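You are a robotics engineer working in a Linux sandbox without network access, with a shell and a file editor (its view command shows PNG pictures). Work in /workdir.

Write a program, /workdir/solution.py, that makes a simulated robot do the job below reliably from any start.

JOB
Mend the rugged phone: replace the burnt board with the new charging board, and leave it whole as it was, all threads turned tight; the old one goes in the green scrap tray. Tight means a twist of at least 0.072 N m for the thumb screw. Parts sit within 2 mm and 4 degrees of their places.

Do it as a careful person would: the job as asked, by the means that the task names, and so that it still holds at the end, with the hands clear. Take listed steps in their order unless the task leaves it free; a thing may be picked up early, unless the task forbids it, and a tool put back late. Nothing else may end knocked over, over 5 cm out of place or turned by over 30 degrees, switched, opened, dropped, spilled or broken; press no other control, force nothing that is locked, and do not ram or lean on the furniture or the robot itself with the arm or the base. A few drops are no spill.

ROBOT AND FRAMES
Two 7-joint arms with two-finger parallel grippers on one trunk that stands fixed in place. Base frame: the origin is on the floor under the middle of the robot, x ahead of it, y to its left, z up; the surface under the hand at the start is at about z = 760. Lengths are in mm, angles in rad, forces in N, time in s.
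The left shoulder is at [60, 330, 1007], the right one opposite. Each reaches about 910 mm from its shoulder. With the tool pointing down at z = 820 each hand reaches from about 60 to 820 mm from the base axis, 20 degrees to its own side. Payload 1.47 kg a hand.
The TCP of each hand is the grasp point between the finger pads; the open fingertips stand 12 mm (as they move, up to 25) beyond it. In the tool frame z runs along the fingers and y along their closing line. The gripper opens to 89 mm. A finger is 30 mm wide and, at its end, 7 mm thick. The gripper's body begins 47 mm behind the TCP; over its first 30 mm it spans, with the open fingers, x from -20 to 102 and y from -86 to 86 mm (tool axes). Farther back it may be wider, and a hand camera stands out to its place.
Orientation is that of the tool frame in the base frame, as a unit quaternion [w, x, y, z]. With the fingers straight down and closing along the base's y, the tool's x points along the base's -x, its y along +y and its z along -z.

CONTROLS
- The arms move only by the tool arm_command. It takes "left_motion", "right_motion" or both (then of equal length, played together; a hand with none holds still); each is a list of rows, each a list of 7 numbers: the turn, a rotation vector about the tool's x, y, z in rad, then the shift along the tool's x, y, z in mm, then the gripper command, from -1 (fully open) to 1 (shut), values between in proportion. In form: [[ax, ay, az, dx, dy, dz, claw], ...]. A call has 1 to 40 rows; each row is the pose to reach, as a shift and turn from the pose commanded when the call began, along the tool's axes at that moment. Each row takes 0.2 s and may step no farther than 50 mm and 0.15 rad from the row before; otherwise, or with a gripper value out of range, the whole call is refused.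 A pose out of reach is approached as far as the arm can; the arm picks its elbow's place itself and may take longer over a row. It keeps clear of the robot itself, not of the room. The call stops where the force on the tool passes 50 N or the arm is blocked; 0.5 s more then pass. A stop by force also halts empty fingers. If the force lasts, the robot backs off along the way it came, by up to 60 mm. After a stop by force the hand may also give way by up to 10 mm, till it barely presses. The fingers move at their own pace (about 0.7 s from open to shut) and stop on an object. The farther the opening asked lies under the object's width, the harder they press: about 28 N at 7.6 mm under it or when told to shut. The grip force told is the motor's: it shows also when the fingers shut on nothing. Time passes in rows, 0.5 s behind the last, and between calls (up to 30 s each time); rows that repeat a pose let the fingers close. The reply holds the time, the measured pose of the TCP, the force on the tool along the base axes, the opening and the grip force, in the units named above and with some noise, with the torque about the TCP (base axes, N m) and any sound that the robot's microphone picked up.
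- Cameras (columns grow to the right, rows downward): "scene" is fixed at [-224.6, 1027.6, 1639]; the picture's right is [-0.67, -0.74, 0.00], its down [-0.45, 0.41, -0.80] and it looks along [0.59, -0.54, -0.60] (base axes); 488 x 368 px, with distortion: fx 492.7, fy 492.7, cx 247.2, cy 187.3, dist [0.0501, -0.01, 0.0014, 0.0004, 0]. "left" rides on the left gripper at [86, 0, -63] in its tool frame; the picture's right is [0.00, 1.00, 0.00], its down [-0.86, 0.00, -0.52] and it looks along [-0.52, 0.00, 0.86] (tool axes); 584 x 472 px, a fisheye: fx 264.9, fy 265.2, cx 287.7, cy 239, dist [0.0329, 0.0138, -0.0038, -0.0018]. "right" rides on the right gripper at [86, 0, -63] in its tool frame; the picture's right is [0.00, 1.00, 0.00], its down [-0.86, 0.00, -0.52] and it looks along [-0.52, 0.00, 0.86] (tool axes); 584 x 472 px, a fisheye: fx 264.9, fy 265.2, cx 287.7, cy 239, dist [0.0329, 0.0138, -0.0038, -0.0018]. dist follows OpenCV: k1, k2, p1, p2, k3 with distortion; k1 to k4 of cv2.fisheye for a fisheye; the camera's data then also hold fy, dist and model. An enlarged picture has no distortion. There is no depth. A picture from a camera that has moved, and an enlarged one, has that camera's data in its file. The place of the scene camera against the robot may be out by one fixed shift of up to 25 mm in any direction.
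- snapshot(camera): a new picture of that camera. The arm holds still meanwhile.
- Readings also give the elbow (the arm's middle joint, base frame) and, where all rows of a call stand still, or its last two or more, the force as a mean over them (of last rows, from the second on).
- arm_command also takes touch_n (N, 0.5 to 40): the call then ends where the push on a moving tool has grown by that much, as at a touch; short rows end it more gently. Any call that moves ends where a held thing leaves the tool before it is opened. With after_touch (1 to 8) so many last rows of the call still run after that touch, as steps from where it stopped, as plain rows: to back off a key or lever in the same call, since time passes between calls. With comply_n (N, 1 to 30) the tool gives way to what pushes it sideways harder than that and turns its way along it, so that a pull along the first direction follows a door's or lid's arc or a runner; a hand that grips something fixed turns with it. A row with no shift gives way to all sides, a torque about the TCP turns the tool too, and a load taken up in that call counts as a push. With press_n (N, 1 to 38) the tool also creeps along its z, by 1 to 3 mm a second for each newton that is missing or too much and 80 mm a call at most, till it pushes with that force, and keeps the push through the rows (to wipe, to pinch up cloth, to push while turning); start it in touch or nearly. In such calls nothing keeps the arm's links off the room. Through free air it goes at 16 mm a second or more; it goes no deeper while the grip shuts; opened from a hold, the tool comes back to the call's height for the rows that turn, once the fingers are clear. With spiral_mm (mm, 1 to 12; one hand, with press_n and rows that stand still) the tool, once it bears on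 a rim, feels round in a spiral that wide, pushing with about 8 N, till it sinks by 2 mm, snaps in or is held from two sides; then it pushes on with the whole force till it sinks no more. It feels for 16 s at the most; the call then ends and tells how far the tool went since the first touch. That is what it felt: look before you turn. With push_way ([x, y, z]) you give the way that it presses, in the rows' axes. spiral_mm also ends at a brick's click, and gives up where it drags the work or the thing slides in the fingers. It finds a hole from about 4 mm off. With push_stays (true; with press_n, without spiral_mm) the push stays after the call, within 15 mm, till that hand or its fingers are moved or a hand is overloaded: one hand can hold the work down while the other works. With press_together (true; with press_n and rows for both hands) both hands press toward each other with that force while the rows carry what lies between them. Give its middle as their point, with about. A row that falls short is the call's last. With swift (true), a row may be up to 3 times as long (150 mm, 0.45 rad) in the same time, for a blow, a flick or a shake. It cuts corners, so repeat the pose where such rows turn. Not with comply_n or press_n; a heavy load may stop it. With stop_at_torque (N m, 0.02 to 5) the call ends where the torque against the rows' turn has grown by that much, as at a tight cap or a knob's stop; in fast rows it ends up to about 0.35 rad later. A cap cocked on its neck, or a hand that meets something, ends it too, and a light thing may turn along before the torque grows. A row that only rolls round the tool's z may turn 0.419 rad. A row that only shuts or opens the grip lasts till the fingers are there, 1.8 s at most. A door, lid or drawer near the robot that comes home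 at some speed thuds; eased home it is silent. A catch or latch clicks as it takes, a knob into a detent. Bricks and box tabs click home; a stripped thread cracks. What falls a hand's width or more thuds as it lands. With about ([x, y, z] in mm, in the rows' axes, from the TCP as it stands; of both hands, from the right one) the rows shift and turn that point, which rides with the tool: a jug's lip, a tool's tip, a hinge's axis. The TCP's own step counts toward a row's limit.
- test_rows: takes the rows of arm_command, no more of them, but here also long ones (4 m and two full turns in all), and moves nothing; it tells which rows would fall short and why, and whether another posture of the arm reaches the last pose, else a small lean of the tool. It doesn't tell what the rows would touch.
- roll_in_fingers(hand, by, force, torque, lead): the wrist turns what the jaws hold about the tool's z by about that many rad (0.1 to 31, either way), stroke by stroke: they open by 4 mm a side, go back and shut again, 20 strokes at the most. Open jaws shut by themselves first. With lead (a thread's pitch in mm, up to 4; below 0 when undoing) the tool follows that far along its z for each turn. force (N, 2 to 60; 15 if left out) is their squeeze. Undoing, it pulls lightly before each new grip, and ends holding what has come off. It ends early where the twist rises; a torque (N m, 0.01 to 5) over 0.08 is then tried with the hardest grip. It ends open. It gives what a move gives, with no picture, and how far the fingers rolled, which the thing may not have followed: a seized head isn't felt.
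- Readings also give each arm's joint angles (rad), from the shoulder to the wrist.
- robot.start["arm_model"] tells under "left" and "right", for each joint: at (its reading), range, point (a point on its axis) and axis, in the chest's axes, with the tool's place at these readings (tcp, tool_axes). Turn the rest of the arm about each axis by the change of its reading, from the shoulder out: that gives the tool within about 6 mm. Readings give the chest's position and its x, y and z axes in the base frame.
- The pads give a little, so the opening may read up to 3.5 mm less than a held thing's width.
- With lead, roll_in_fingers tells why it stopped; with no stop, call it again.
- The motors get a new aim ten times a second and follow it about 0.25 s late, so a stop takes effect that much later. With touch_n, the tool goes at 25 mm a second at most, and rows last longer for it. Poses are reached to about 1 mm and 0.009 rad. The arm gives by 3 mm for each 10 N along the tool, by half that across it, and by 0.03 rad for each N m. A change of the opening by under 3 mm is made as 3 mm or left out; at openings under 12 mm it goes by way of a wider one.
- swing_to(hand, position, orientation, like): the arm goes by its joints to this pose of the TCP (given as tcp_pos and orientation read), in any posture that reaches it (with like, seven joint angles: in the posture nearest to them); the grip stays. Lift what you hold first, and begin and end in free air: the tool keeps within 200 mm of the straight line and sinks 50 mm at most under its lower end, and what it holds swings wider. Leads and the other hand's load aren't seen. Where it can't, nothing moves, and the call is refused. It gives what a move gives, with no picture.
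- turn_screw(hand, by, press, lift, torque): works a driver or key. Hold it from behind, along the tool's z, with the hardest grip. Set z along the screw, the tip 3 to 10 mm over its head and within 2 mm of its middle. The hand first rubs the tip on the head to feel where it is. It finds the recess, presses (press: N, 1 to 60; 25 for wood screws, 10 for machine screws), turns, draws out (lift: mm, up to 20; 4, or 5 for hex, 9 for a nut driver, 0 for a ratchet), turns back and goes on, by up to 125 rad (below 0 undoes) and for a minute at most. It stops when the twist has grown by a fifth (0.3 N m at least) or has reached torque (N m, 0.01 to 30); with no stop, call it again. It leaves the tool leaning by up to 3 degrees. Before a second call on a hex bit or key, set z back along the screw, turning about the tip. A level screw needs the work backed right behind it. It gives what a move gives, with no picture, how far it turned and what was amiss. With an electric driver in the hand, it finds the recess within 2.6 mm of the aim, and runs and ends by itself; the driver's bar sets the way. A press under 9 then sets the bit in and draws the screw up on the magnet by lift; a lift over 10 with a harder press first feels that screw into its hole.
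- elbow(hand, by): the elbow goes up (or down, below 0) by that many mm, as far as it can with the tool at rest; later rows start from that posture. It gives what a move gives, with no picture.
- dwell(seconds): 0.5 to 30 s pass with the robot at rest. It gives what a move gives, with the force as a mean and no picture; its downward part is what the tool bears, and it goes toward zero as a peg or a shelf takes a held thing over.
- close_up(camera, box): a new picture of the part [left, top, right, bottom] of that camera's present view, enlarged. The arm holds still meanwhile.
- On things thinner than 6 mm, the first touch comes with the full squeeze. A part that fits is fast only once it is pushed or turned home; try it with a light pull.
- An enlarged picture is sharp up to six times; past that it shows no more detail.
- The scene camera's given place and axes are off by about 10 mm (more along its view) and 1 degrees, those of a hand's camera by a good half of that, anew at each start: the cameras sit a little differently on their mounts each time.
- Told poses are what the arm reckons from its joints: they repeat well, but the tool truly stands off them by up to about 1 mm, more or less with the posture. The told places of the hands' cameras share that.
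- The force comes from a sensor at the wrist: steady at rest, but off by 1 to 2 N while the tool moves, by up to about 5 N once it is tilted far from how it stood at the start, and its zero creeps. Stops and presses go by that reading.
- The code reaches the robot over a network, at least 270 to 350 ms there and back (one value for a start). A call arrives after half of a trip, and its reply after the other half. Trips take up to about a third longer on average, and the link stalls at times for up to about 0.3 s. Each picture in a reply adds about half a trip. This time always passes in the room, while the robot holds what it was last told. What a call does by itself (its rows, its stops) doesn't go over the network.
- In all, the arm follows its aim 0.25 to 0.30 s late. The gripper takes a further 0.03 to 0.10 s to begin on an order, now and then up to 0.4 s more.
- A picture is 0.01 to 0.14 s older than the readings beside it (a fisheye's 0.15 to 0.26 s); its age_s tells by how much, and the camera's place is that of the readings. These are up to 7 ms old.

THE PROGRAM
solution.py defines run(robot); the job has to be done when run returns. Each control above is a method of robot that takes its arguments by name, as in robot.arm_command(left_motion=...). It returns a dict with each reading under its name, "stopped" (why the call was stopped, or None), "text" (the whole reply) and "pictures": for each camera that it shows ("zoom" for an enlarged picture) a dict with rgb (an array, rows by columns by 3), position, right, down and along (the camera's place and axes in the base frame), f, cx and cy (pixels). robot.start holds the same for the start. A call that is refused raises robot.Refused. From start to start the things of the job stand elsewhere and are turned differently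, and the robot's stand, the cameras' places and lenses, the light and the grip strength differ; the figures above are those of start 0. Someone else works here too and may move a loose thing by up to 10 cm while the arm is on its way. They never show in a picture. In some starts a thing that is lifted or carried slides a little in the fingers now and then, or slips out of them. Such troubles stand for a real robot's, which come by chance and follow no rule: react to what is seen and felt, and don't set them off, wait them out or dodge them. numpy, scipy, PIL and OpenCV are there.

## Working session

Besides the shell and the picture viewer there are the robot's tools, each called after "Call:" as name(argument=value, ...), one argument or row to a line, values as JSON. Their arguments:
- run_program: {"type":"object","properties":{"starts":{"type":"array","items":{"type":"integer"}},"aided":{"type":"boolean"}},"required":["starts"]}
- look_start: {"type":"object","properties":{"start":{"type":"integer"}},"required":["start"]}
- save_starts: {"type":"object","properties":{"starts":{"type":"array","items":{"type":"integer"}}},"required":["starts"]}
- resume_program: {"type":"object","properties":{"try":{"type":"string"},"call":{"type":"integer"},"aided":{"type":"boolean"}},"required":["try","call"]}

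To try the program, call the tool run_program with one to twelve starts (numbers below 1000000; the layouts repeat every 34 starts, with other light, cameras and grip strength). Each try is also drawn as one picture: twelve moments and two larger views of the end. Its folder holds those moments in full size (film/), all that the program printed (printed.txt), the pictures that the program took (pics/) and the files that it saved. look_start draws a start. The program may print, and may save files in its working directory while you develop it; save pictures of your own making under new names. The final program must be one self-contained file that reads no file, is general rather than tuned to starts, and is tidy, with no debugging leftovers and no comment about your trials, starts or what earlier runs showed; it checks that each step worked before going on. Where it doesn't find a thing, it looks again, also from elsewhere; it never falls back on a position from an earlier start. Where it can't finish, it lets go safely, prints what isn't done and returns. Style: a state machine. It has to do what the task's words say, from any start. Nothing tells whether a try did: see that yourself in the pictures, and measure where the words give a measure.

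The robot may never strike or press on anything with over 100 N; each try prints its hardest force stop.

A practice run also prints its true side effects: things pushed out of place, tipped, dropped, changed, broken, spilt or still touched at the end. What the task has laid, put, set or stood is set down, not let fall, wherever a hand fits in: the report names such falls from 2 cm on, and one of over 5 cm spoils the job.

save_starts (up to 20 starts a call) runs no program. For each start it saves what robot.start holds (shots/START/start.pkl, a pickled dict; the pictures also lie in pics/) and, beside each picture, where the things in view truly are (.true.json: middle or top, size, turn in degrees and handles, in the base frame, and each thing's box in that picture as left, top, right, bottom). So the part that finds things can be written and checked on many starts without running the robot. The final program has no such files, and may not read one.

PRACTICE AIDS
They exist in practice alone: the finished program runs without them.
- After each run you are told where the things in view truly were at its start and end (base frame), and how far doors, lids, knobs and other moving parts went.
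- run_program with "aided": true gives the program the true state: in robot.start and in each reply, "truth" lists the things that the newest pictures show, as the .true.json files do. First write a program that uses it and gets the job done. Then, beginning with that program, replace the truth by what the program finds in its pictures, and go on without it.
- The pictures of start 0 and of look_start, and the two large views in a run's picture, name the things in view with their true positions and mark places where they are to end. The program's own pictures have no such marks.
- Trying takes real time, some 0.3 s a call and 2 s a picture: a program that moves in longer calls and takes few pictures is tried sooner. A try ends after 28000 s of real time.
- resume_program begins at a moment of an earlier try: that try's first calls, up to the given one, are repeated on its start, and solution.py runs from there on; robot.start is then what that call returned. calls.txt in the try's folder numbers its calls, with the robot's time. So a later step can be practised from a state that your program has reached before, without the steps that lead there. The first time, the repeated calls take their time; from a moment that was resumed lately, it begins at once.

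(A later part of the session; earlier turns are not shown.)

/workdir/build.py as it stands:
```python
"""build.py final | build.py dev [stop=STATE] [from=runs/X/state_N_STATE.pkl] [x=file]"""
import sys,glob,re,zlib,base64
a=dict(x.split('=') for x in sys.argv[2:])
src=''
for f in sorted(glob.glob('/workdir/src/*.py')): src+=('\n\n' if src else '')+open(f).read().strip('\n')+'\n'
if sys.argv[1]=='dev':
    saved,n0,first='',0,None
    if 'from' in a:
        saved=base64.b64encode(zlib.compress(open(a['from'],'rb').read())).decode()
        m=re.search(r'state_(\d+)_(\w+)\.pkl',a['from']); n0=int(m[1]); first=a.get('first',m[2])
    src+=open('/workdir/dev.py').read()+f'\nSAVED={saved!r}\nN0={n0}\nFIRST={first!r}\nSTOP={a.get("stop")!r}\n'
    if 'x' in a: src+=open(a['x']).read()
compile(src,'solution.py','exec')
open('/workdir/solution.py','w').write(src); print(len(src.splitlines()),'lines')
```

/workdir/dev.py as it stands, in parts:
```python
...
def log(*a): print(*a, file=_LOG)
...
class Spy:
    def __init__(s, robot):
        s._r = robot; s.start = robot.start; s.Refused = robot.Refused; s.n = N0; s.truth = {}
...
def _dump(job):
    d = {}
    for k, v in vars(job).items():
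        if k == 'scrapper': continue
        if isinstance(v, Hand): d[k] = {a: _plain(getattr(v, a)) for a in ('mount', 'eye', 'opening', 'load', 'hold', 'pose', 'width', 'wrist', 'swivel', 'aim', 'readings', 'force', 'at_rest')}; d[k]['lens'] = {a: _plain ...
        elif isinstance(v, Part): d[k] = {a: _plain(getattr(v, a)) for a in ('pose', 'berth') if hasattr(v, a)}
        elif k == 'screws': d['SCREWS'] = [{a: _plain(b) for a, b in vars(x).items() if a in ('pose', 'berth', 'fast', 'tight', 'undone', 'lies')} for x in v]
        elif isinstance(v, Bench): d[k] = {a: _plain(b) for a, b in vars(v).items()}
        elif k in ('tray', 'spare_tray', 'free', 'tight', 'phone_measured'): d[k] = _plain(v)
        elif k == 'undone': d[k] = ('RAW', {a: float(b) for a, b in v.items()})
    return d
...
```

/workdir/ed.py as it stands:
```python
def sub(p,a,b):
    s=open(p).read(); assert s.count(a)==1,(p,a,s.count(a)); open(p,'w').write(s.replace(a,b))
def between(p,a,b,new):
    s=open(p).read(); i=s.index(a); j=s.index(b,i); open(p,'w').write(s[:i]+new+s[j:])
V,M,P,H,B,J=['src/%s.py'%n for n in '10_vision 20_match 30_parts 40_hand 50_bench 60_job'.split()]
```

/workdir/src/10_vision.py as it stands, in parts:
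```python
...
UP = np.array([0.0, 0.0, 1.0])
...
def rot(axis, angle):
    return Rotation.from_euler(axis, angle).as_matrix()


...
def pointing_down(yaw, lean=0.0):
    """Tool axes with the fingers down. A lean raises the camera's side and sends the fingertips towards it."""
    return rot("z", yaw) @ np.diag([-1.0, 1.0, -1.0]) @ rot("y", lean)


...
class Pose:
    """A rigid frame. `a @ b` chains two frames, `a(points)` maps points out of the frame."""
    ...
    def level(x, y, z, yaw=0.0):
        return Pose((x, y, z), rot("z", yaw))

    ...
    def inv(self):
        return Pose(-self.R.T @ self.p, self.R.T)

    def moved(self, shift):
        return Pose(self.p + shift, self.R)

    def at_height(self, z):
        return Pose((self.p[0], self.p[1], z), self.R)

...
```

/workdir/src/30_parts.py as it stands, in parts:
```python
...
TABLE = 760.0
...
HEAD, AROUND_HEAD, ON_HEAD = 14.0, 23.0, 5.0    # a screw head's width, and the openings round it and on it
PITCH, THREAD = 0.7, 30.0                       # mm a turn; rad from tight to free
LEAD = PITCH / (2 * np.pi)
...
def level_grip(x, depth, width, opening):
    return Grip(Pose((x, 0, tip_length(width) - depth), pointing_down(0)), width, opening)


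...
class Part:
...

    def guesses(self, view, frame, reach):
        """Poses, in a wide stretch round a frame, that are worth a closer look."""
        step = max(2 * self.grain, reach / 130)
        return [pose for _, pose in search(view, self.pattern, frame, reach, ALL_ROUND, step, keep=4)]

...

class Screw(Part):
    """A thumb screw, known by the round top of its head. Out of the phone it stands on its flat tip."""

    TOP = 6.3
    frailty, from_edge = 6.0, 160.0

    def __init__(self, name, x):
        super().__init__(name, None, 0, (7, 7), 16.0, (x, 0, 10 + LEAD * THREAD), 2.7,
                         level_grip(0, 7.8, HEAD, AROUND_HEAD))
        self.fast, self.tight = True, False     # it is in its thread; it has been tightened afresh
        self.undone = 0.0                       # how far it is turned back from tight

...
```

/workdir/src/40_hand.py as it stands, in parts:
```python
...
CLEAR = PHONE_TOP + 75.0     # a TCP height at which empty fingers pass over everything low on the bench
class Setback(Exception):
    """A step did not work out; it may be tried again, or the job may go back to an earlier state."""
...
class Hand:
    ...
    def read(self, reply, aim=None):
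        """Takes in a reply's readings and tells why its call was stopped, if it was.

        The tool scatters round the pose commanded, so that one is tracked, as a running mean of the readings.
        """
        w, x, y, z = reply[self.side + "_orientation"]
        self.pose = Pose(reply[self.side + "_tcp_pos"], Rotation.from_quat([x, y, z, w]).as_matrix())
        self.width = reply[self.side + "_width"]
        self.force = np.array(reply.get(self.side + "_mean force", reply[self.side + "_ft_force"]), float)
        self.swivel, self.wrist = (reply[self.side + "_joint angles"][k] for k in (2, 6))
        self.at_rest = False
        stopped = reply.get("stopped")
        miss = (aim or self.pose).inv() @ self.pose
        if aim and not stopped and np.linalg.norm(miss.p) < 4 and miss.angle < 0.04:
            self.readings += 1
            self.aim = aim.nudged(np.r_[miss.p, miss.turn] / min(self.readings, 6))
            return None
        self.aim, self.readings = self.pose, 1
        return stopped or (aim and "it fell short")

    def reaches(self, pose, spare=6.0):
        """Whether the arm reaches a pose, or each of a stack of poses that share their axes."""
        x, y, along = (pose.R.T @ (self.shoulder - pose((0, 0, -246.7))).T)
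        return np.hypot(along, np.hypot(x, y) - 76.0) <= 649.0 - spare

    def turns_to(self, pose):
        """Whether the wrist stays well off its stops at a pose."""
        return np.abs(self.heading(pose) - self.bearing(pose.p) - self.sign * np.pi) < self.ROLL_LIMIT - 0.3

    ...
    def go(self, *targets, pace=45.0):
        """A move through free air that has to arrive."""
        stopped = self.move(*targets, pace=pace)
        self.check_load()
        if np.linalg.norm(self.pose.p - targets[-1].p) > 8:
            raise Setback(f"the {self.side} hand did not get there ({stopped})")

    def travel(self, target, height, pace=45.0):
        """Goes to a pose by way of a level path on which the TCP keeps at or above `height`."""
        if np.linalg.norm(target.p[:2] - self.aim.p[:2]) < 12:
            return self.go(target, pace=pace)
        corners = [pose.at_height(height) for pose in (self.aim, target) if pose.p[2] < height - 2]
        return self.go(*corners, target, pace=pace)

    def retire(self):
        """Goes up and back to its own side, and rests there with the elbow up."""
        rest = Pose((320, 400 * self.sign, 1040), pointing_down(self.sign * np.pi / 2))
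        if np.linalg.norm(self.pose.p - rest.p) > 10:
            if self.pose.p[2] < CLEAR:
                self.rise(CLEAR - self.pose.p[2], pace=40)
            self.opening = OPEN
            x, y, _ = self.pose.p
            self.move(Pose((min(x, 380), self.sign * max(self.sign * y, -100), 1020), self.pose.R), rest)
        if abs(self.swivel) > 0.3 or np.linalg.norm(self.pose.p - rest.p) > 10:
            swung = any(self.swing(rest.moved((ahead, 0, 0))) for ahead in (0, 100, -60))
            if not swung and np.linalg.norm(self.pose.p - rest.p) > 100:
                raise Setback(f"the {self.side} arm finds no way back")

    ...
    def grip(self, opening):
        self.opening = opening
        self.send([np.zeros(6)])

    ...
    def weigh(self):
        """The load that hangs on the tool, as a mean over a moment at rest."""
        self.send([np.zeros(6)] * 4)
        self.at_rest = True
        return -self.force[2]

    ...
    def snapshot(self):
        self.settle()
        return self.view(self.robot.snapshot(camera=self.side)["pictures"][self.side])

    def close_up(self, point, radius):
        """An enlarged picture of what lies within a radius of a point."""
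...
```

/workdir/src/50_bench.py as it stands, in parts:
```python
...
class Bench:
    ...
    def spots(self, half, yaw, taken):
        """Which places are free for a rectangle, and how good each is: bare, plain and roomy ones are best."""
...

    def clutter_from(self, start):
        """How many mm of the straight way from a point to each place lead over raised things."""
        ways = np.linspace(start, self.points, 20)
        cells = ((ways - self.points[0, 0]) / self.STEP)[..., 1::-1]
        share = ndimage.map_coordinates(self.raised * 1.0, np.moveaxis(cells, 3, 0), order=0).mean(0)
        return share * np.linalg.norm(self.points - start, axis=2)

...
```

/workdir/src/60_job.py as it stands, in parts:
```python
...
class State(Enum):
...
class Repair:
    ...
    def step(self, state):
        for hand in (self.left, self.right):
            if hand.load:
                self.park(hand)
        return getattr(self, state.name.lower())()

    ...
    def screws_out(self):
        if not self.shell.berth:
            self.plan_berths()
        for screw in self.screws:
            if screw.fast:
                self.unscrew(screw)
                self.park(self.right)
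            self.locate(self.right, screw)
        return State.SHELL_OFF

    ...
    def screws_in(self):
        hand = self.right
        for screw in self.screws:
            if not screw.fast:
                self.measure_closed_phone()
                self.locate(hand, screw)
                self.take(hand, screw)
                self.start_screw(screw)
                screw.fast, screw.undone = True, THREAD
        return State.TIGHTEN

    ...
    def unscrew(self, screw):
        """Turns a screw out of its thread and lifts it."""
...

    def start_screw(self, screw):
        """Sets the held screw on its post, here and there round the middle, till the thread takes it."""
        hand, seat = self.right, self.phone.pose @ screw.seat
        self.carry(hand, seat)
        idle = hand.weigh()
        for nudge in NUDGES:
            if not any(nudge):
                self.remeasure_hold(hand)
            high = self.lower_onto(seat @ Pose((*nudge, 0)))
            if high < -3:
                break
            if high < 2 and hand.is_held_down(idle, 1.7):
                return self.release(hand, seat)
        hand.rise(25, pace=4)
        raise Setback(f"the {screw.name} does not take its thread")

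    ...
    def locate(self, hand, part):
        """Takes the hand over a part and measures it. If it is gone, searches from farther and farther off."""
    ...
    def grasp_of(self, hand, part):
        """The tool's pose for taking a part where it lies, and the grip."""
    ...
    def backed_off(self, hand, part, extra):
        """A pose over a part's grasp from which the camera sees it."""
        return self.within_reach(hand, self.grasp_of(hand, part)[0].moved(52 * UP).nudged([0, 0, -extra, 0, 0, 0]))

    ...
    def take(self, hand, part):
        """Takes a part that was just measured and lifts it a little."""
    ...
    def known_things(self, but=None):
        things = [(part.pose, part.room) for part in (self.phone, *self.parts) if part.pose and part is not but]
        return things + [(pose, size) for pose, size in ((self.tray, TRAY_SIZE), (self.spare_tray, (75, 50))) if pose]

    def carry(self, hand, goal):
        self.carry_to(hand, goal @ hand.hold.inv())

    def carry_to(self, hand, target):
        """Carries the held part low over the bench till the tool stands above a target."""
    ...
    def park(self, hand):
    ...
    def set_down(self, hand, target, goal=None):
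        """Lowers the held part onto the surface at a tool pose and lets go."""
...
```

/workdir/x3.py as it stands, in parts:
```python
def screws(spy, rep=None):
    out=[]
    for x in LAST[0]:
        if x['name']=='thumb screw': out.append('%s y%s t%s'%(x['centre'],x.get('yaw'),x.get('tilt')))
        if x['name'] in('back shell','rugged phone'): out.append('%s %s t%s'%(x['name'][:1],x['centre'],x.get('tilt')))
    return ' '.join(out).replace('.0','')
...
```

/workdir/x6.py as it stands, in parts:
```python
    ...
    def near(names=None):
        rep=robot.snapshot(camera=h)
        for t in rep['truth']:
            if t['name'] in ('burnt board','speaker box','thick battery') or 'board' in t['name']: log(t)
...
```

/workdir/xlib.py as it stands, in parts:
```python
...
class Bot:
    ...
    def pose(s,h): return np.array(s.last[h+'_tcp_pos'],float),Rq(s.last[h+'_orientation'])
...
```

View /workdir/v/a.png

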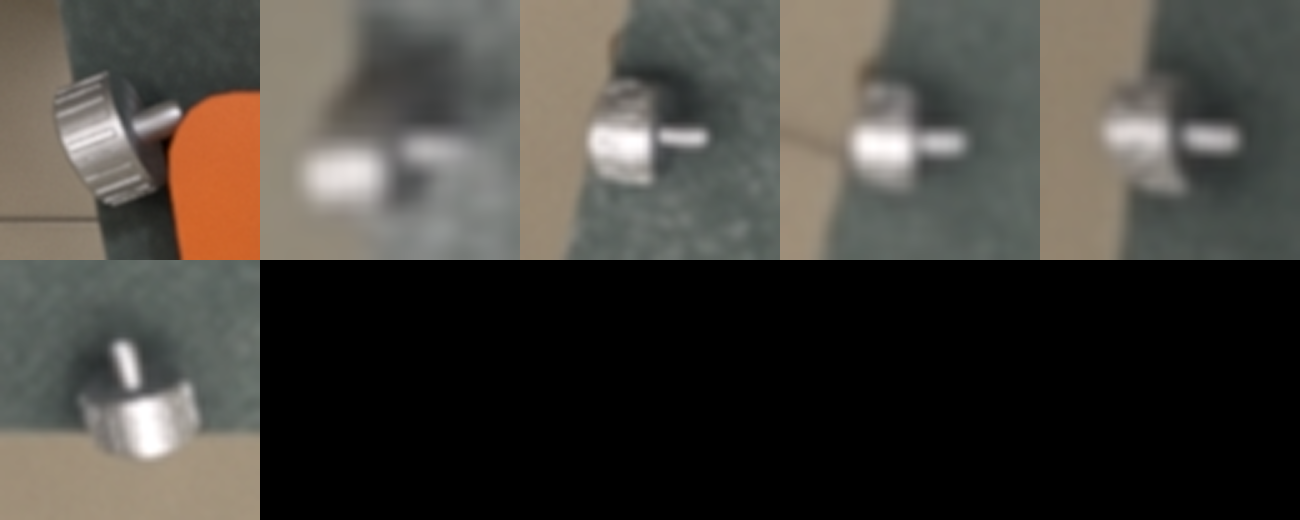

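```bash
cd /workdir && cp -r src /workdir/src_030 && python3 - <<'EOF'
from ed import *
sub(P,'''class Screw(Part):
    """A thumb screw, known by the round top of its head. Out of the phone it stands on its flat tip."""
''','''# How a screw rests: its tilt, which sends its tip along x; the height of the middle of its top; the grip on it.
# A toppled one is taken with the fingers' very corners, so that they keep off the table as it is stood up again.
Stance = namedtuple("Stance", "tilt height grip")
STANDING = Stance(0.0, 16.0, level_grip(0, 7.8, HEAD, AROUND_HEAD))
LEANING = Stance(0.86, 11.8, level_grip(-8, 11.0, HEAD, 27))
LYING = Stance(np.pi / 2, 7.0, level_grip(-6, 6.2, HEAD, 27))
HEAD_DOWN = Stance(np.pi, 0.0, level_grip(-10, -0.8, HEAD, 27))


class Screw(Part):
    """A thumb screw. Out of the phone it is stood on its flat tip. Its frame stays level however it rests."""
''')
sub(P,'''        super().__init__(name, None, 0, (7, 7), 16.0, (x, 0, 10 + LEAD * THREAD), 2.7,
                         level_grip(0, 7.8, HEAD, AROUND_HEAD))
''','''        super().__init__(name, None, 0, (7, 7), 16.0, (x, 0, 10 + LEAD * THREAD), 2.7)
        self.assume(STANDING)
''')
sub(P,'''    def guesses(self, view, frame, reach):
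        found = search_discs''','''    def assume(self, stance):
        self.stance, self.grip, self.rest = stance, stance.grip, Pose((0, 0, stance.height))

    def guesses(self, view, frame, reach):
        found = search_discs''')
sub(J,'''    def start_screw(self''','''    def find_standing(self, screw):
        """Measures a loose screw, after standing it up again if it has toppled."""
        hand = self.right
        for _ in range(5):
            self.locate(hand, screw)
            if screw.stance is STANDING:
                return
            if hand.turns_to(screw.pose @ screw.grip.pose):
                self.turn_up(screw)
            else:
                self.turn_round(screw)
        raise Setback(f"the {screw.name} does not stay standing")

    def turn_round(self, screw):
        """Lays a toppled screw down so that the wrist can turn to it, taking it from the other side."""
        usual = screw.grip
        screw.grip = usual._replace(pose=Pose((4, 0, usual.pose.p[2]), pointing_down(np.pi)))
        try:
            self.take(self.right, screw)
        finally:
            screw.grip = usual
        self.park(self.right)

    def turn_up(self, screw):
        """Turns a toppled screw by up to a quarter turn towards standing.

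        The hand has to lie flat for that, so it is done at the table's front edge, with the wrist beyond it.
        """
        hand, lean = self.right, min(screw.stance.tilt, np.pi / 2)
        stance = LYING if screw.stance is HEAD_DOWN else STANDING
        x, y, _ = self.bench.edge_spot(screw.pose.p, self.known_things(screw))
        goal = Pose.level(x, y, TABLE + stance.height, np.pi)
        self.take(hand, screw)
        self.carry(hand, goal)
        upright, target = hand.aim, goal @ Pose(R=rot("y", lean)) @ hand.hold.inv()
        try:
            hand.go(target.moved(35 * UP), pace=10)
            self.set_down(hand, target, goal)
            screw.assume(stance)
        finally:
            hand.go(upright.at_height(CLEAR), pace=15)

    def start_screw(self''')
sub(J,'''                self.park(self.right)
            self.locate(self.right, screw)
''','''                self.park(self.right)
            self.find_standing(screw)
''')
sub(J,'''                self.locate(hand, screw)
                self.take(hand, screw)
                self.start_screw''','''                self.find_standing(screw)
                self.take(hand, screw)
                self.start_screw''')
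sub(B,'''    def clutter_from(''','''    def edge_spot(self, near, taken):
        """The best place close to the front edge, with room beside it for a hand that lies flat."""
        free, merit = self.spots((32, 70), 0, taken)
        x, y, _ = np.moveaxis(self.points, 2, 0)
        free &= (x < self.front + 50) & (y < 0)
        if not free.any():
            raise Setback("there is no room at the table's edge")
        return self.points[free][np.argmax((merit - np.abs(y - near[1]) + x)[free])]

    def clutter_from(''')
EOF
cat > xs1.py <<'EOF'
# screw manoeuvres with the true state; collects labelled pictures
import json
def truths(spy, hand):
    rep = spy._r.snapshot(camera='right'); spy.n += 1
    t = rep['truth']; return [x for x in (t['things'] if isinstance(t, dict) else t) if x['name'] == 'thumb screw']
def experiment(job, spy):
    hand = job.right; screw = job.screws[0]; rng = np.random.default_rng(int(job.phone.pose.p[0] * 100))
    def true_one(near):
        ts = truths(spy, hand); t = min(ts, key=lambda x: np.linalg.norm(np.array(x['centre'][:2]) - near[:2])); log('   SCREW', t); return t
    def look(label=True):
        hand.opening = screw.grip.opening
        hand.travel(job.backed_off(hand, screw, 0), CLEAR - 15)
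        t = true_one(screw.pose.p)
        hand.close_up(screw.pose.p, 22)
        log('LABEL', json.dumps(dict(n=spy.n, tilt=screw.stance.tilt, p=screw.pose.p.tolist(), yaw=screw.pose.yaw, true=t)))
        return t
    job.locate(hand, screw)
    hand.go(job.grasp_of(hand, screw)[0].moved(36 * UP)); hand.weigh(); hand.weigh()
    t = true_one(screw.pose.p)
    if t['tilt'] > 170:
        screw.assume(HEAD_DOWN); screw.pose = Pose.level(*t['centre'][:2], TABLE, np.pi)
    look()
    for k in range(2):
        job.turn_up(screw)
        look()
    hand.retire()
EOF
ls runs/030_start126/state*SCREWS_IN* | head -1; python3 build.py dev from=runs/030_start126/state_275_SCREWS_IN.pkl x=xs1.py; python3 - <<'EOF'
import re
s=open('/workdir/dev.py').read()
print('front' in s, 'on_table' in s)
EOF
```

```text
runs/030_start126/state_275_SCREWS_IN.pkl
1846 lines
False False
```

Call:
resume_program(
  try="030_start126",
  call=275,
  aided=true,
)

```text
start 126: the program ran to its end; ended at 631 s after 47 calls; force stops 0; side effects: none; picture: runs/031_start126/film.png
truly, at the start (base frame, mm): phone holder middle [628.0, -93.0, 769.0], turned -97.0 degrees; rugged phone middle [628.0, -93.0, 783.0], turned -97.0 degrees; charging board middle [782.0, 223.0, 774.0], turned -95.0 degrees; back shell middle [628.0, -93.0, 794.0], turned -97.0 degrees; thumb screw middle [638.0, -17.0, 797.0], turned -97.0 degrees; thumb screw middle [619.0, -170.0, 797.0], turned -97.0 degrees; green scrap tray top [555.0, 115.0, 764.0], turned -105.0 degrees; scrap tray middle [555.0, 115.0, 772.0], turned -105.0 degrees; red cloth middle [659.0, -418.0, 786.0], its own corners [[668.0, -339.0, 762.0], [680.0, -423.0, 775.0], [609.0, -487.0, 760.0], [589.0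, -521.0, 812.0]], 22% lying open
truly, at the end (base frame, mm): phone holder middle [628.0, -93.0, 769.0], turned -97.0 degrees; rugged phone middle [628.0, -94.0, 783.0], turned -97.0 degrees; charging board middle [621.0, -149.0, 784.0], turned -97.0 degrees; back shell middle [629.0, -94.0, 794.0], turned -97.0 degrees; thumb screw middle [513.0, -303.0, 768.0], turned -56.0 degrees; thumb screw middle [516.0, -78.0, 768.0], turned 118.0 degrees; burnt board middle [547.0, 113.0, 767.0], turned 180.0 degrees; green scrap tray top [555.0, 115.0, 764.0], turned -105.0 degrees; red cloth middle [659.0, -418.0, 786.0], its own corners [[668.0, -339.0, 762.0], [680.0, -423.0, 775.0], [609.0, -487.0, 760.0], [589.0, -521.0, 812.0]], 22% lying open; rugged phone leaflet middle [701.0, 506.0, 893.0], turned -99.0 degrees
truly, parts that move: charger switch turns from -12 (shut) to 12 (open) degrees: -12 at the start, -12 to -12 on the way, -12 at the end; warming plate switch turns from -12 (shut) to 12 (open) degrees: -12 at the start, -12 to -12 on the way, -12 at the end; battery clip turns from 0 (shut) to 100 (open) degrees: -0 at the start, -0 to -0 on the way, -0 at the end; temperature dial turns from 0 (shut) to 120 (open) degrees: 0 at the start, 0 to 0 on the way, 0 at the end; wallet flap turns from 178 (shut) to 0 (open) degrees: 0 at the start, 0 to 0 on the way, 0 at the end; tweezer leg turns from 0 (shut) to 3 (open) degrees: -0 at the start, -0 to -0 on the way, -0 at the end
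```

```bash
cd /workdir && grep -v "TRUE\|TEXT head" runs/031_start126/log.txt | grep -v "r 2r\[ *-\?0\. *-\?0\. *-\?0\. *-\?0\. *-\?0\. *-\?0\. " | sed -e 's/  */ /g' | cut -c1-200 | head -70
```

```text
 #276 t549 r 11r[ 0. 0. -1.3 66.83 -116.81 29.52 0.48] -> [520.1, -13.0, 846.1] F[0.5, 0.7, 0.1] Mz 0.01 w22.7/0 j7 -1.96 
 JOINTS [0.168, 0.482, 0.496, 1.822, -0.281, 0.911, -1.96] [230.0, -276.0, 1245.2]
 #278 close_up [264, 203, 324, 263]
 discs 0.83 [520.47 -13.53 776. ]
 #279 t552 r 1r[-0. -0. 0. -0.37 -0.06 16.2 0.48] -> [520.4, -12.9, 829.6] F[0.8, 0.7, 0.1] Mz 0.01 w22.7/0 j7 -1.95 
 #280 t553 r 4r[0. 0. 0. 0. 0. 0. 0.48] -> [520.3, -13.0, 829.4] F[0.61, 0.45, -0.03] Mz 0.01 w22.7/0 j7 -1.95 
 #281 t555 r 4r[0. 0. 0. 0. 0. 0. 0.48] -> [520.3, -13.0, 829.4] F[0.61, 0.43, -0.03] Mz 0.00 w22.7/0 j7 -1.95 
 SCREW {'name': 'thumb screw', 'centre': [520.0, -44.0, 768.0], 'size': [14.0, 14.0, 16.0], 'yaw': -115.0, 'tilt': 180, 'foot_top_z': [760.0, 776.0]}
 #283 t560 r 21r[ -0. 0. 2.75 -20.61 -24.72 -25.51 0.39] -> [529.9, -44.7, 855.1] F[0.7, 0.6, 0.0] Mz 0.02 w26.9/0 j7 0.56 
 #284 t561 r 1r[-0. -0. -0. 0. 0. 16.9 0.39] -> [530.4, -43.8, 838.4] F[0.6, 0.7, 0.2] Mz 0.02 w26.9/0 j7 0.56 
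 SCREW {'name': 'thumb screw', 'centre': [520.0, -44.0, 768.0], 'size': [14.0, 14.0, 16.0], 'yaw': -115.0, 'tilt': 180, 'foot_top_z': [760.0, 776.0]}
 #287 close_up [259, 205, 328, 274]
LABEL {"n": 287, "tilt": 3.141592653589793, "p": [520.0, -44.0, 760.0], "yaw": 3.141592653589793, "true": {"name": "thumb screw", "centre": [520.0, -44.0, 768.0], "size": [14.0, 14.0, 16.0], "yaw": -1
 #288 t565 r 1r[-0. 0. 0. -0.08 -0.06 16.02 0.39] -> [530.2, -44.4, 822.4] F[0.4, 0.8, 0.2] Mz 0.02 w26.9/0 j7 0.57 
 #289 t567 r 4r[-0. 0. -0. -0. -0.07 31.05 0.39] {'touch_n': 6} -> [529.8, -44.5, 790.8] F[0.6, 0.5, 0.0] Mz 0.00 w26.9/0 j7 0.57 
 #290 t568 r 4r[ 0. 0. 0. 0. -0. 5. 0.39] {'touch_n': 4} -> [530.1, -44.3, 785.9] F[0.8, 0.6, 0.0] Mz 0.01 w26.9/0 j7 0.57 
 #291 t570 r 1r[0. 0. 0. 0. 0. 0. 0.95] -> [529.9, -44.5, 785.5] F[0.64, 0.58, 0.06] Mz 0.02 w14.4/28 j7 0.57 
 #292 t572 r 5r[ 0. 0. 0. -0.03 0. -12. 0.95] -> [529.9, -44.5, 798.1] F[0.5, 0.6, -0.1] Mz 0.02 w14.4/28 j7 0.57 
 #293 t575 r 12r[ 0. -0. 0. -7.28 257.83 -60.46 0.95] -> [522.2, -301.5, 858.8] F[0.6, 0.5, -0.2] Mz 0.02 w14.4/28 j7 0.05 
 JOINTS [0.164, 0.126, -0.105, 2.224, 0.019, 0.794, 0.047] [147.9, -321.1, 1291.1]
 #294 t579 r 12r[ 0.01 1.57 0. -35.14 0.22 46.82 0.95] -> [487.1, -301.7, 812.8] F[1.2, 1.2, 2.1] Mz -0.16 w14.4/28 j7 1.17 
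 #295 t581 r 4r[ -0. -0. 0. -27.15 0.15 0.13 0.95] {'touch_n': 4} -> [487.7, -301.8, 784.6] F[1.2, 1.3, 2.1] Mz -0.17 w14.4/28 j7 1.23 
 #296 t584 r 11r[ 0. 0. 0. -16. 0.06 0.1 0.95] {'touch_n': 3} -> [487.6, -301.9, 777.3] F[1.6, 1.2, 3.1] Mz -0.15 w14.4/28 j7 1.27 stopped in row 8 (right hand): F was asked; the commanded pose now li
 #297 t585 r 1r[0. 0. 0. 0. 0. 0. 0.39] -> [487.6, -301.9, 777.2] F[1.2, 1.29, 2.37] Mz -0.19 w27.2/0 j7 1.27 
 #298 t586 r 4r[ 0. 0. 0. 52. -0.19 -0.31 0.39] -> [487.5, -302.2, 830.1] F[1.0, 0.8, 2.3] Mz -0.08 w27.2/0 j7 1.38 
 #299 t590 r 12r[-0. -1.57 -0. 40.78 -0.27 34.87 0.39] -> [522.5, -302.2, 870.2] F[0.8, 0.4, 0.3] Mz 0.01 w27.2/0 j7 2.38 
 #300 t591 r 1r[-0. 0. -0. -3.78 0.03 31.95 0.39] -> [517.9, -301.9, 838.1] F[0.6, 0.6, 0.3] Mz 0.02 w27.2/0 j7 2.37 
 SCREW {'name': 'thumb screw', 'centre': [505.0, -303.0, 767.0], 'size': [14.0, 14.0, 16.0], 'yaw': -92.0, 'tilt': 90, 'foot_top_z': [757.0, 777.0]}
 #303 close_up [258, 202, 331, 275]
LABEL {"n": 303, "tilt": 1.5707963267948966, "p": [512.4356885178797, -302.0, 767.0], "yaw": 3.141592653589793, "true": {"name": "thumb screw", "centre": [505.0, -303.0, 767.0], "size": [14.0, 14.0, 1
 #304 t594 r 1r[-0. -0. -0. 0.16 0.06 16.03 0.39] -> [518.3, -301.9, 822.1] F[0.8, 0.6, 0.4] Mz 0.02 w27.2/0 j7 2.35 
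 #305 t596 r 4r[-0. -0. 0. 0.02 0.02 31. 0.39] {'touch_n': 6} -> [518.8, -301.6, 790.7] F[0.8, 0.5, 0.2] Mz 0.02 w27.2/0 j7 2.33 
 #306 t598 r 4r[ 0. 0. 0. -0. 0. 5. 0.39] {'touch_n': 4} -> [518.9, -301.5, 786.3] F[0.7, 0.4, 0.2] Mz 0.03 w27.2/0 j7 2.33 
 #307 t599 r 1r[0. 0. 0. 0. 0. 0. 0.95] -> [518.9, -301.4, 786.5] F[0.82, 0.4, 0.27] Mz 0.02 w14.4/28 j7 2.33 
 #308 t601 r 5r[ 0. 0. 0. 0. -0.01 -12. 0.95] -> [518.7, -302.3, 798.0] F[0.6, 0.6, -0.5] Mz 0.02 w14.4/28 j7 2.34 
 #309 t602 r 2r[ 0. -0. -0. 0.27 0.07 -54.38 0.95] -> [518.8, -302.1, 852.7] F[0.8, 0.6, 0.2] Mz 0.02 w14.4/28 j7 2.38 
 #310 t606 r 12r[ -0.01 1.57 -0. -25.95 -0.11 35.06 0.95] -> [492.7, -302.5, 817.6] F[1.3, 1.0, 2.3] Mz -0.12 w14.1/28 j7 1.23 
 #311 t608 r 4r[ 0. -0. 0. -27.02 -0.26 0.03 0.95] {'touch_n': 4} -> [493.2, -302.1, 789.3] F[1.3, 1.3, 2.1] Mz -0.16 w14.1/28 j7 1.31 
 #312 t610 r 11r[ 0. 0. 0. -16. -0.1 0. 0.95] {'touch_n': 3} -> [493.5, -302.1, 782.3] F[1.3, 1.3, 3.0] Mz -0.13 w14.1/28 j7 1.29 stopped in row 8 (right hand): F was asked; the commanded pose now lie
 #313 t611 r 1r[0. 0. 0. 0. 0. 0. 0.39] -> [493.5, -302.1, 782.3] F[1.2, 1.14, 2.39] Mz -0.15 w26.9/0 j7 1.29 
 #314 t613 r 4r[ 0. 0. 0. 52. 0.35 -0. 0.39] -> [492.8, -301.8, 834.5] F[1.3, 1.3, 2.1] Mz -0.18 w26.9/0 j7 1.34 
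 #315 t616 r 12r[ 0.01 -1.57 0. 35.67 0.29 25.86 0.39] -> [518.5, -302.4, 870.4] F[0.6, 0.4, 0.3] Mz 0.01 w26.9/0 j7 2.37 
 #316 t618 r 1r[-0. -0. 0.01 -6.39 -0.09 24.56 0.48] -> [512.6, -301.8, 845.8] F[0.7, 0.5, 0.0] Mz 0.01 w22.7/0 j7 2.37 
 SCREW {'name': 'thumb screw', 'centre': [513.0, -303.0, 768.0], 'size': [14.0, 14.0, 16.0], 'yaw': -56.0, 'tilt': 0, 'foot_top_z': [760.0, 776.0]}
 #319 close_up [257, 195, 331, 269]
LABEL {"n": 319, "tilt": 0.0, "p": [512.4356885178797, -302.0, 776.0], "yaw": 3.141592653589793, "true": {"name": "thumb screw", "centre": [513.0, -303.0, 768.0], "size": [14.0, 14.0, 16.0], "yaw": -5
 #320 t621 r 1r[ 0. 0. 0. 0. -0. -24.56 0.48] -> [512.7, -301.6, 869.7] F[0.5, 0.5, -0.1] Mz 0.01 w22.7/0 j7 2.38 
 #321 t625 r 17r[ 0. -0. -1.57 -192.59 97.89 -169.99 -1. ] -> [319.6, -400.3, 1039.4] F[0.7, 0.8, 0.1] Mz 0.02 w88.8/0 j7 0.94 
 JOINTS [1.773, 0.346, -2.306, 2.056, -2.873, -1.332, 0.939] [85.1, -256.8, 1295.1]
 #322 t631 r swing_to {'hand': 'right', 'position': [320.0, -400.0, 1040.0], 'orientation': [0.0, 0.7071067811865475, 0.7071067811865477, 0.0], 'like': [-0.26, -0.75, 0.0, 2.45, 0.0, 1.44, -1.83]} -> 
```

View /workdir/runs/031_start126/film.png

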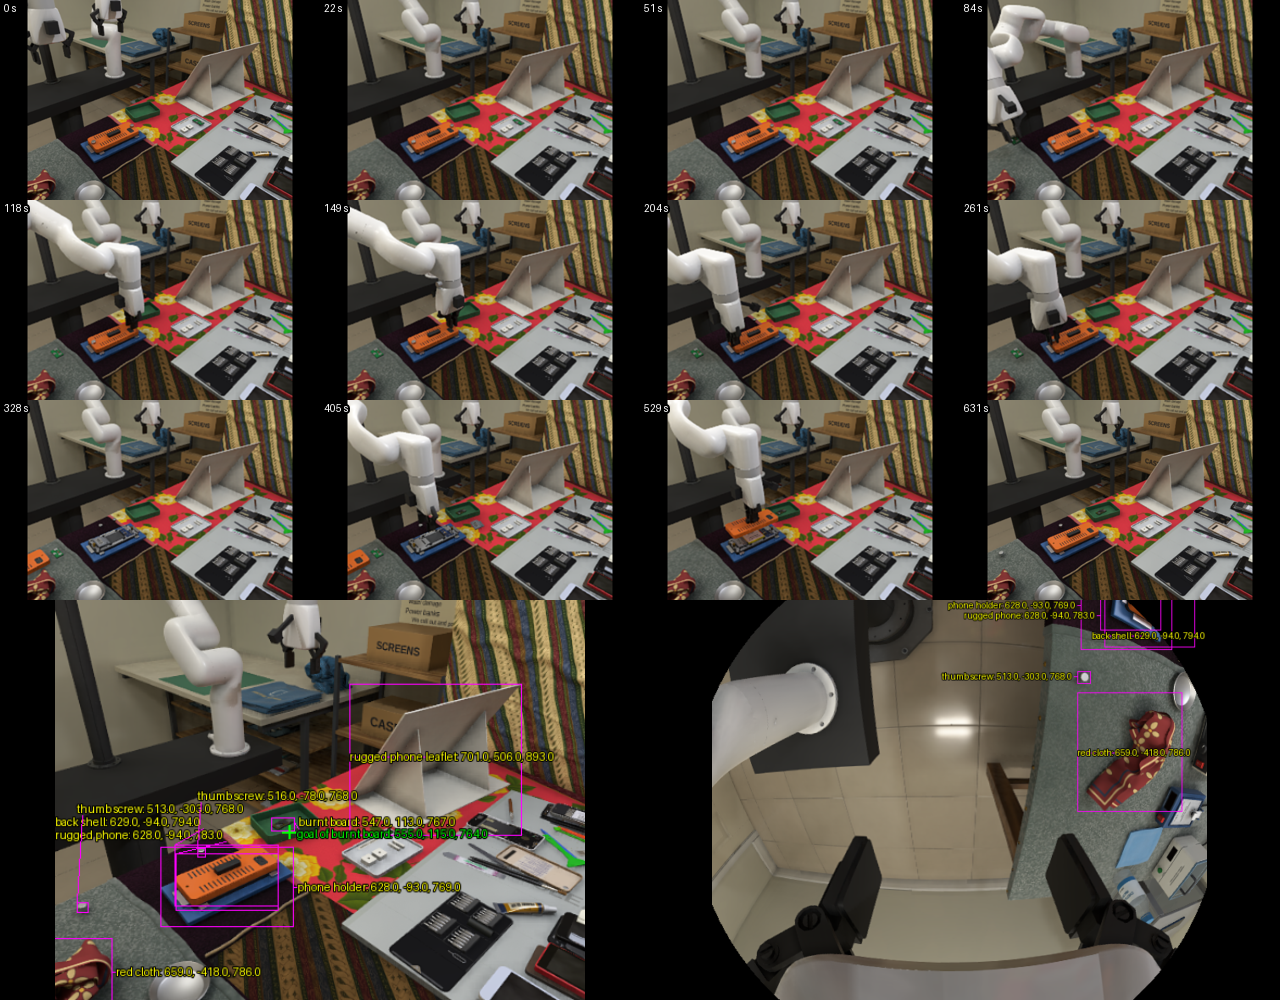

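```bash
cd /workdir && python3 - <<'EOF'
from ed import *
sub(H,'''        self.swivel, self.wrist = (reply[self.side + "_joint angles"][k] for k in (2, 6))
''','''        joints = reply[self.side + "_joint angles"]
        self.wrist, self.twisted = joints[6], abs(joints[2]) > 0.3 or abs(joints[4]) > 1.0
''')
sub(H,'if abs(self.swivel) > 0.3 or','if self.twisted or')
sub(J,'''            hand.go(upright.at_height(CLEAR), pace=15)
''','''            hand.go(upright.at_height(CLEAR), pace=15)
        hand.retire()
''')
EOF
sed -i "s/'swivel'/'twisted'/" dev.py
cat > xs2.py <<'EOF'
# collects labelled pictures of screws in all stances
import json
def truths(spy):
    rep = spy._r.snapshot(camera='right'); spy.n += 1
    t = rep['truth']; return [x for x in (t['things'] if isinstance(t, dict) else t) if x['name'] == 'thumb screw']
def experiment(job, spy):
    hand = job.right; screw = job.screws[0]
    job.step(State.SURVEY); job.step(State.CALIBRATE); job.left.retire()
    _pk.dump(_dump(job), open('state_%03d_FETCH_BOARD.pkl' % spy.n, 'wb'))
    job.spare_tray = job.new_board.pose @ Pose((36, 0, 0))
    rng = np.random.default_rng(int(job.phone.pose.p[0] * 100))
    job.unscrew(screw); job.park(hand)
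    def look():
        hand.opening = screw.grip.opening
        for back in (0, 0, 110):
            for _ in range(50):
                off = Pose.level(*(screw.pose.p + np.append(rng.uniform(-1, 1, 2) * (8 if not back else 60), 0)), rng.uniform(-np.pi, np.pi))
                tool = (off @ screw.grip.pose).moved((52 + back) * UP)
                if hand.turns_to(tool) and hand.reaches(tool): break
            hand.travel(tool, CLEAR - 15)
            hand.close_up(off.p, 25 if not back else 137)
            log('LABEL', json.dumps(dict(n=spy.n, tilt=screw.stance.tilt, p=screw.pose.p.tolist(), yaw=screw.pose.yaw, back=back, around=off.p.tolist())))
        t = min(truths(spy), key=lambda x: np.linalg.norm(np.array(x['centre'][:2]) - screw.pose.p[:2]))
        expect = screw.pose((8 * np.sin(screw.stance.tilt), 0, -8 * np.cos(screw.stance.tilt)))
        log('   SCREW', json.dumps(t), expect)
        if abs(np.radians(t['tilt']) - screw.stance.tilt) > .2:
            screw.assume(min((STANDING, LEANING, LYING, HEAD_DOWN), key=lambda s: abs(np.radians(t['tilt']) - s.tilt)))
            expect = screw.pose((8 * np.sin(screw.stance.tilt), 0, 0))
            screw.pose = screw.pose.at_height(TABLE + screw.stance.height)
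        screw.pose = screw.pose.moved((np.array(t['centre']) - expect) * (1, 1, 0))
    def take(grip=None):
        screw.grip = grip or screw.stance.grip
        hand.opening = screw.grip.opening
        hand.travel(job.backed_off(hand, screw, 0), CLEAR - 15); job.take(hand, screw); screw.grip = screw.stance.grip
    def shift(where):
        back = not hand.turns_to(screw.pose @ screw.grip.pose)
        take(screw.grip._replace(pose=Pose((4, 0, screw.grip.pose.p[2]), pointing_down(np.pi))) if back else None)
        free, merit = job.bench.spots((26, 26), 0, job.known_things(screw)); P = job.bench.points
        free &= (merit > -110) & (P[..., 0] > job.bench.front + 60) & (P[..., 1] < job.tray.p[1] + 30) & (P[..., 1] > -600)
        if where == 'red': free &= P[..., 1] > job.tray.p[1] - 130
        for _ in range(500):
            p = P[free][rng.integers(free.sum())] if where != 'shell' else job.phone.pose((rng.uniform(40, 55), rng.uniform(-20, 20), 0.7))
            goal = Pose.level(*(p + screw.stance.height * UP), rng.uniform(-np.pi, np.pi))
            tool = goal @ hand.hold.inv()
            if hand.turns_to(tool) and hand.reaches(tool.moved(60 * UP), 20): break
        job.carry(hand, goal); job.set_down(hand, tool, goal); look()
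    def lean(grip, angle, stance, yaw):
        take(grip)
        x, y, _ = job.bench.edge_spot(screw.pose.p, job.known_things(screw))
        tilt = screw.stance.tilt
        body = hand.hold @ Pose(R=rot('y', -tilt))
        axes = pointing_down(np.pi, angle)
        goal = Pose.level(x, y, TABLE + stance.height, yaw)
        target = Pose(goal.p - axes @ body.p, axes)
        job.carry_to(hand, Pose(target.p, pointing_down(np.pi))); upright = hand.aim
        hand.go(target.moved(35 * UP), pace=10); job.set_down(hand, target, goal); screw.assume(stance)
        hand.go(upright.at_height(CLEAR), pace=15); hand.retire(); look()
    look(); shift('red')
    lean(level_grip(-9, 7.8, HEAD, 27), np.pi / 2, LYING, 0)
    for where in ('any', 'red', 'red', 'shell', 'any'): shift(where)
    while not hand.turns_to(screw.pose @ screw.grip.pose): shift('any')
    lean(level_grip(-6, 6.2, HEAD, 27), np.pi / 2 - LEANING.tilt, LEANING, np.pi)
    for where in ('red', 'any'): shift(where)
    back = lambda: screw.grip._replace(pose=Pose((16, 0, screw.grip.pose.p[2]), pointing_down(np.pi)))
    if screw.stance is LEANING:
        while not hand.turns_to(screw.pose @ screw.grip.pose): shift('any')
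        job.turn_up(screw) if take() is None and job.set_down(hand, screw.pose @ hand.hold.inv(), screw.pose) is None else 0
        look(); lean(level_grip(-9, 7.8, HEAD, 27), np.pi / 2, LYING, 0)
    while not hand.turns_to(screw.pose @ back().pose): shift('any')
    lean(back(), np.pi / 2, HEAD_DOWN, np.pi)
    for where in ('red', 'any', 'red'): shift(where)
    hand.retire()
EOF
python3 build.py dev x=xs2.py
```

```text
1894 lines
```

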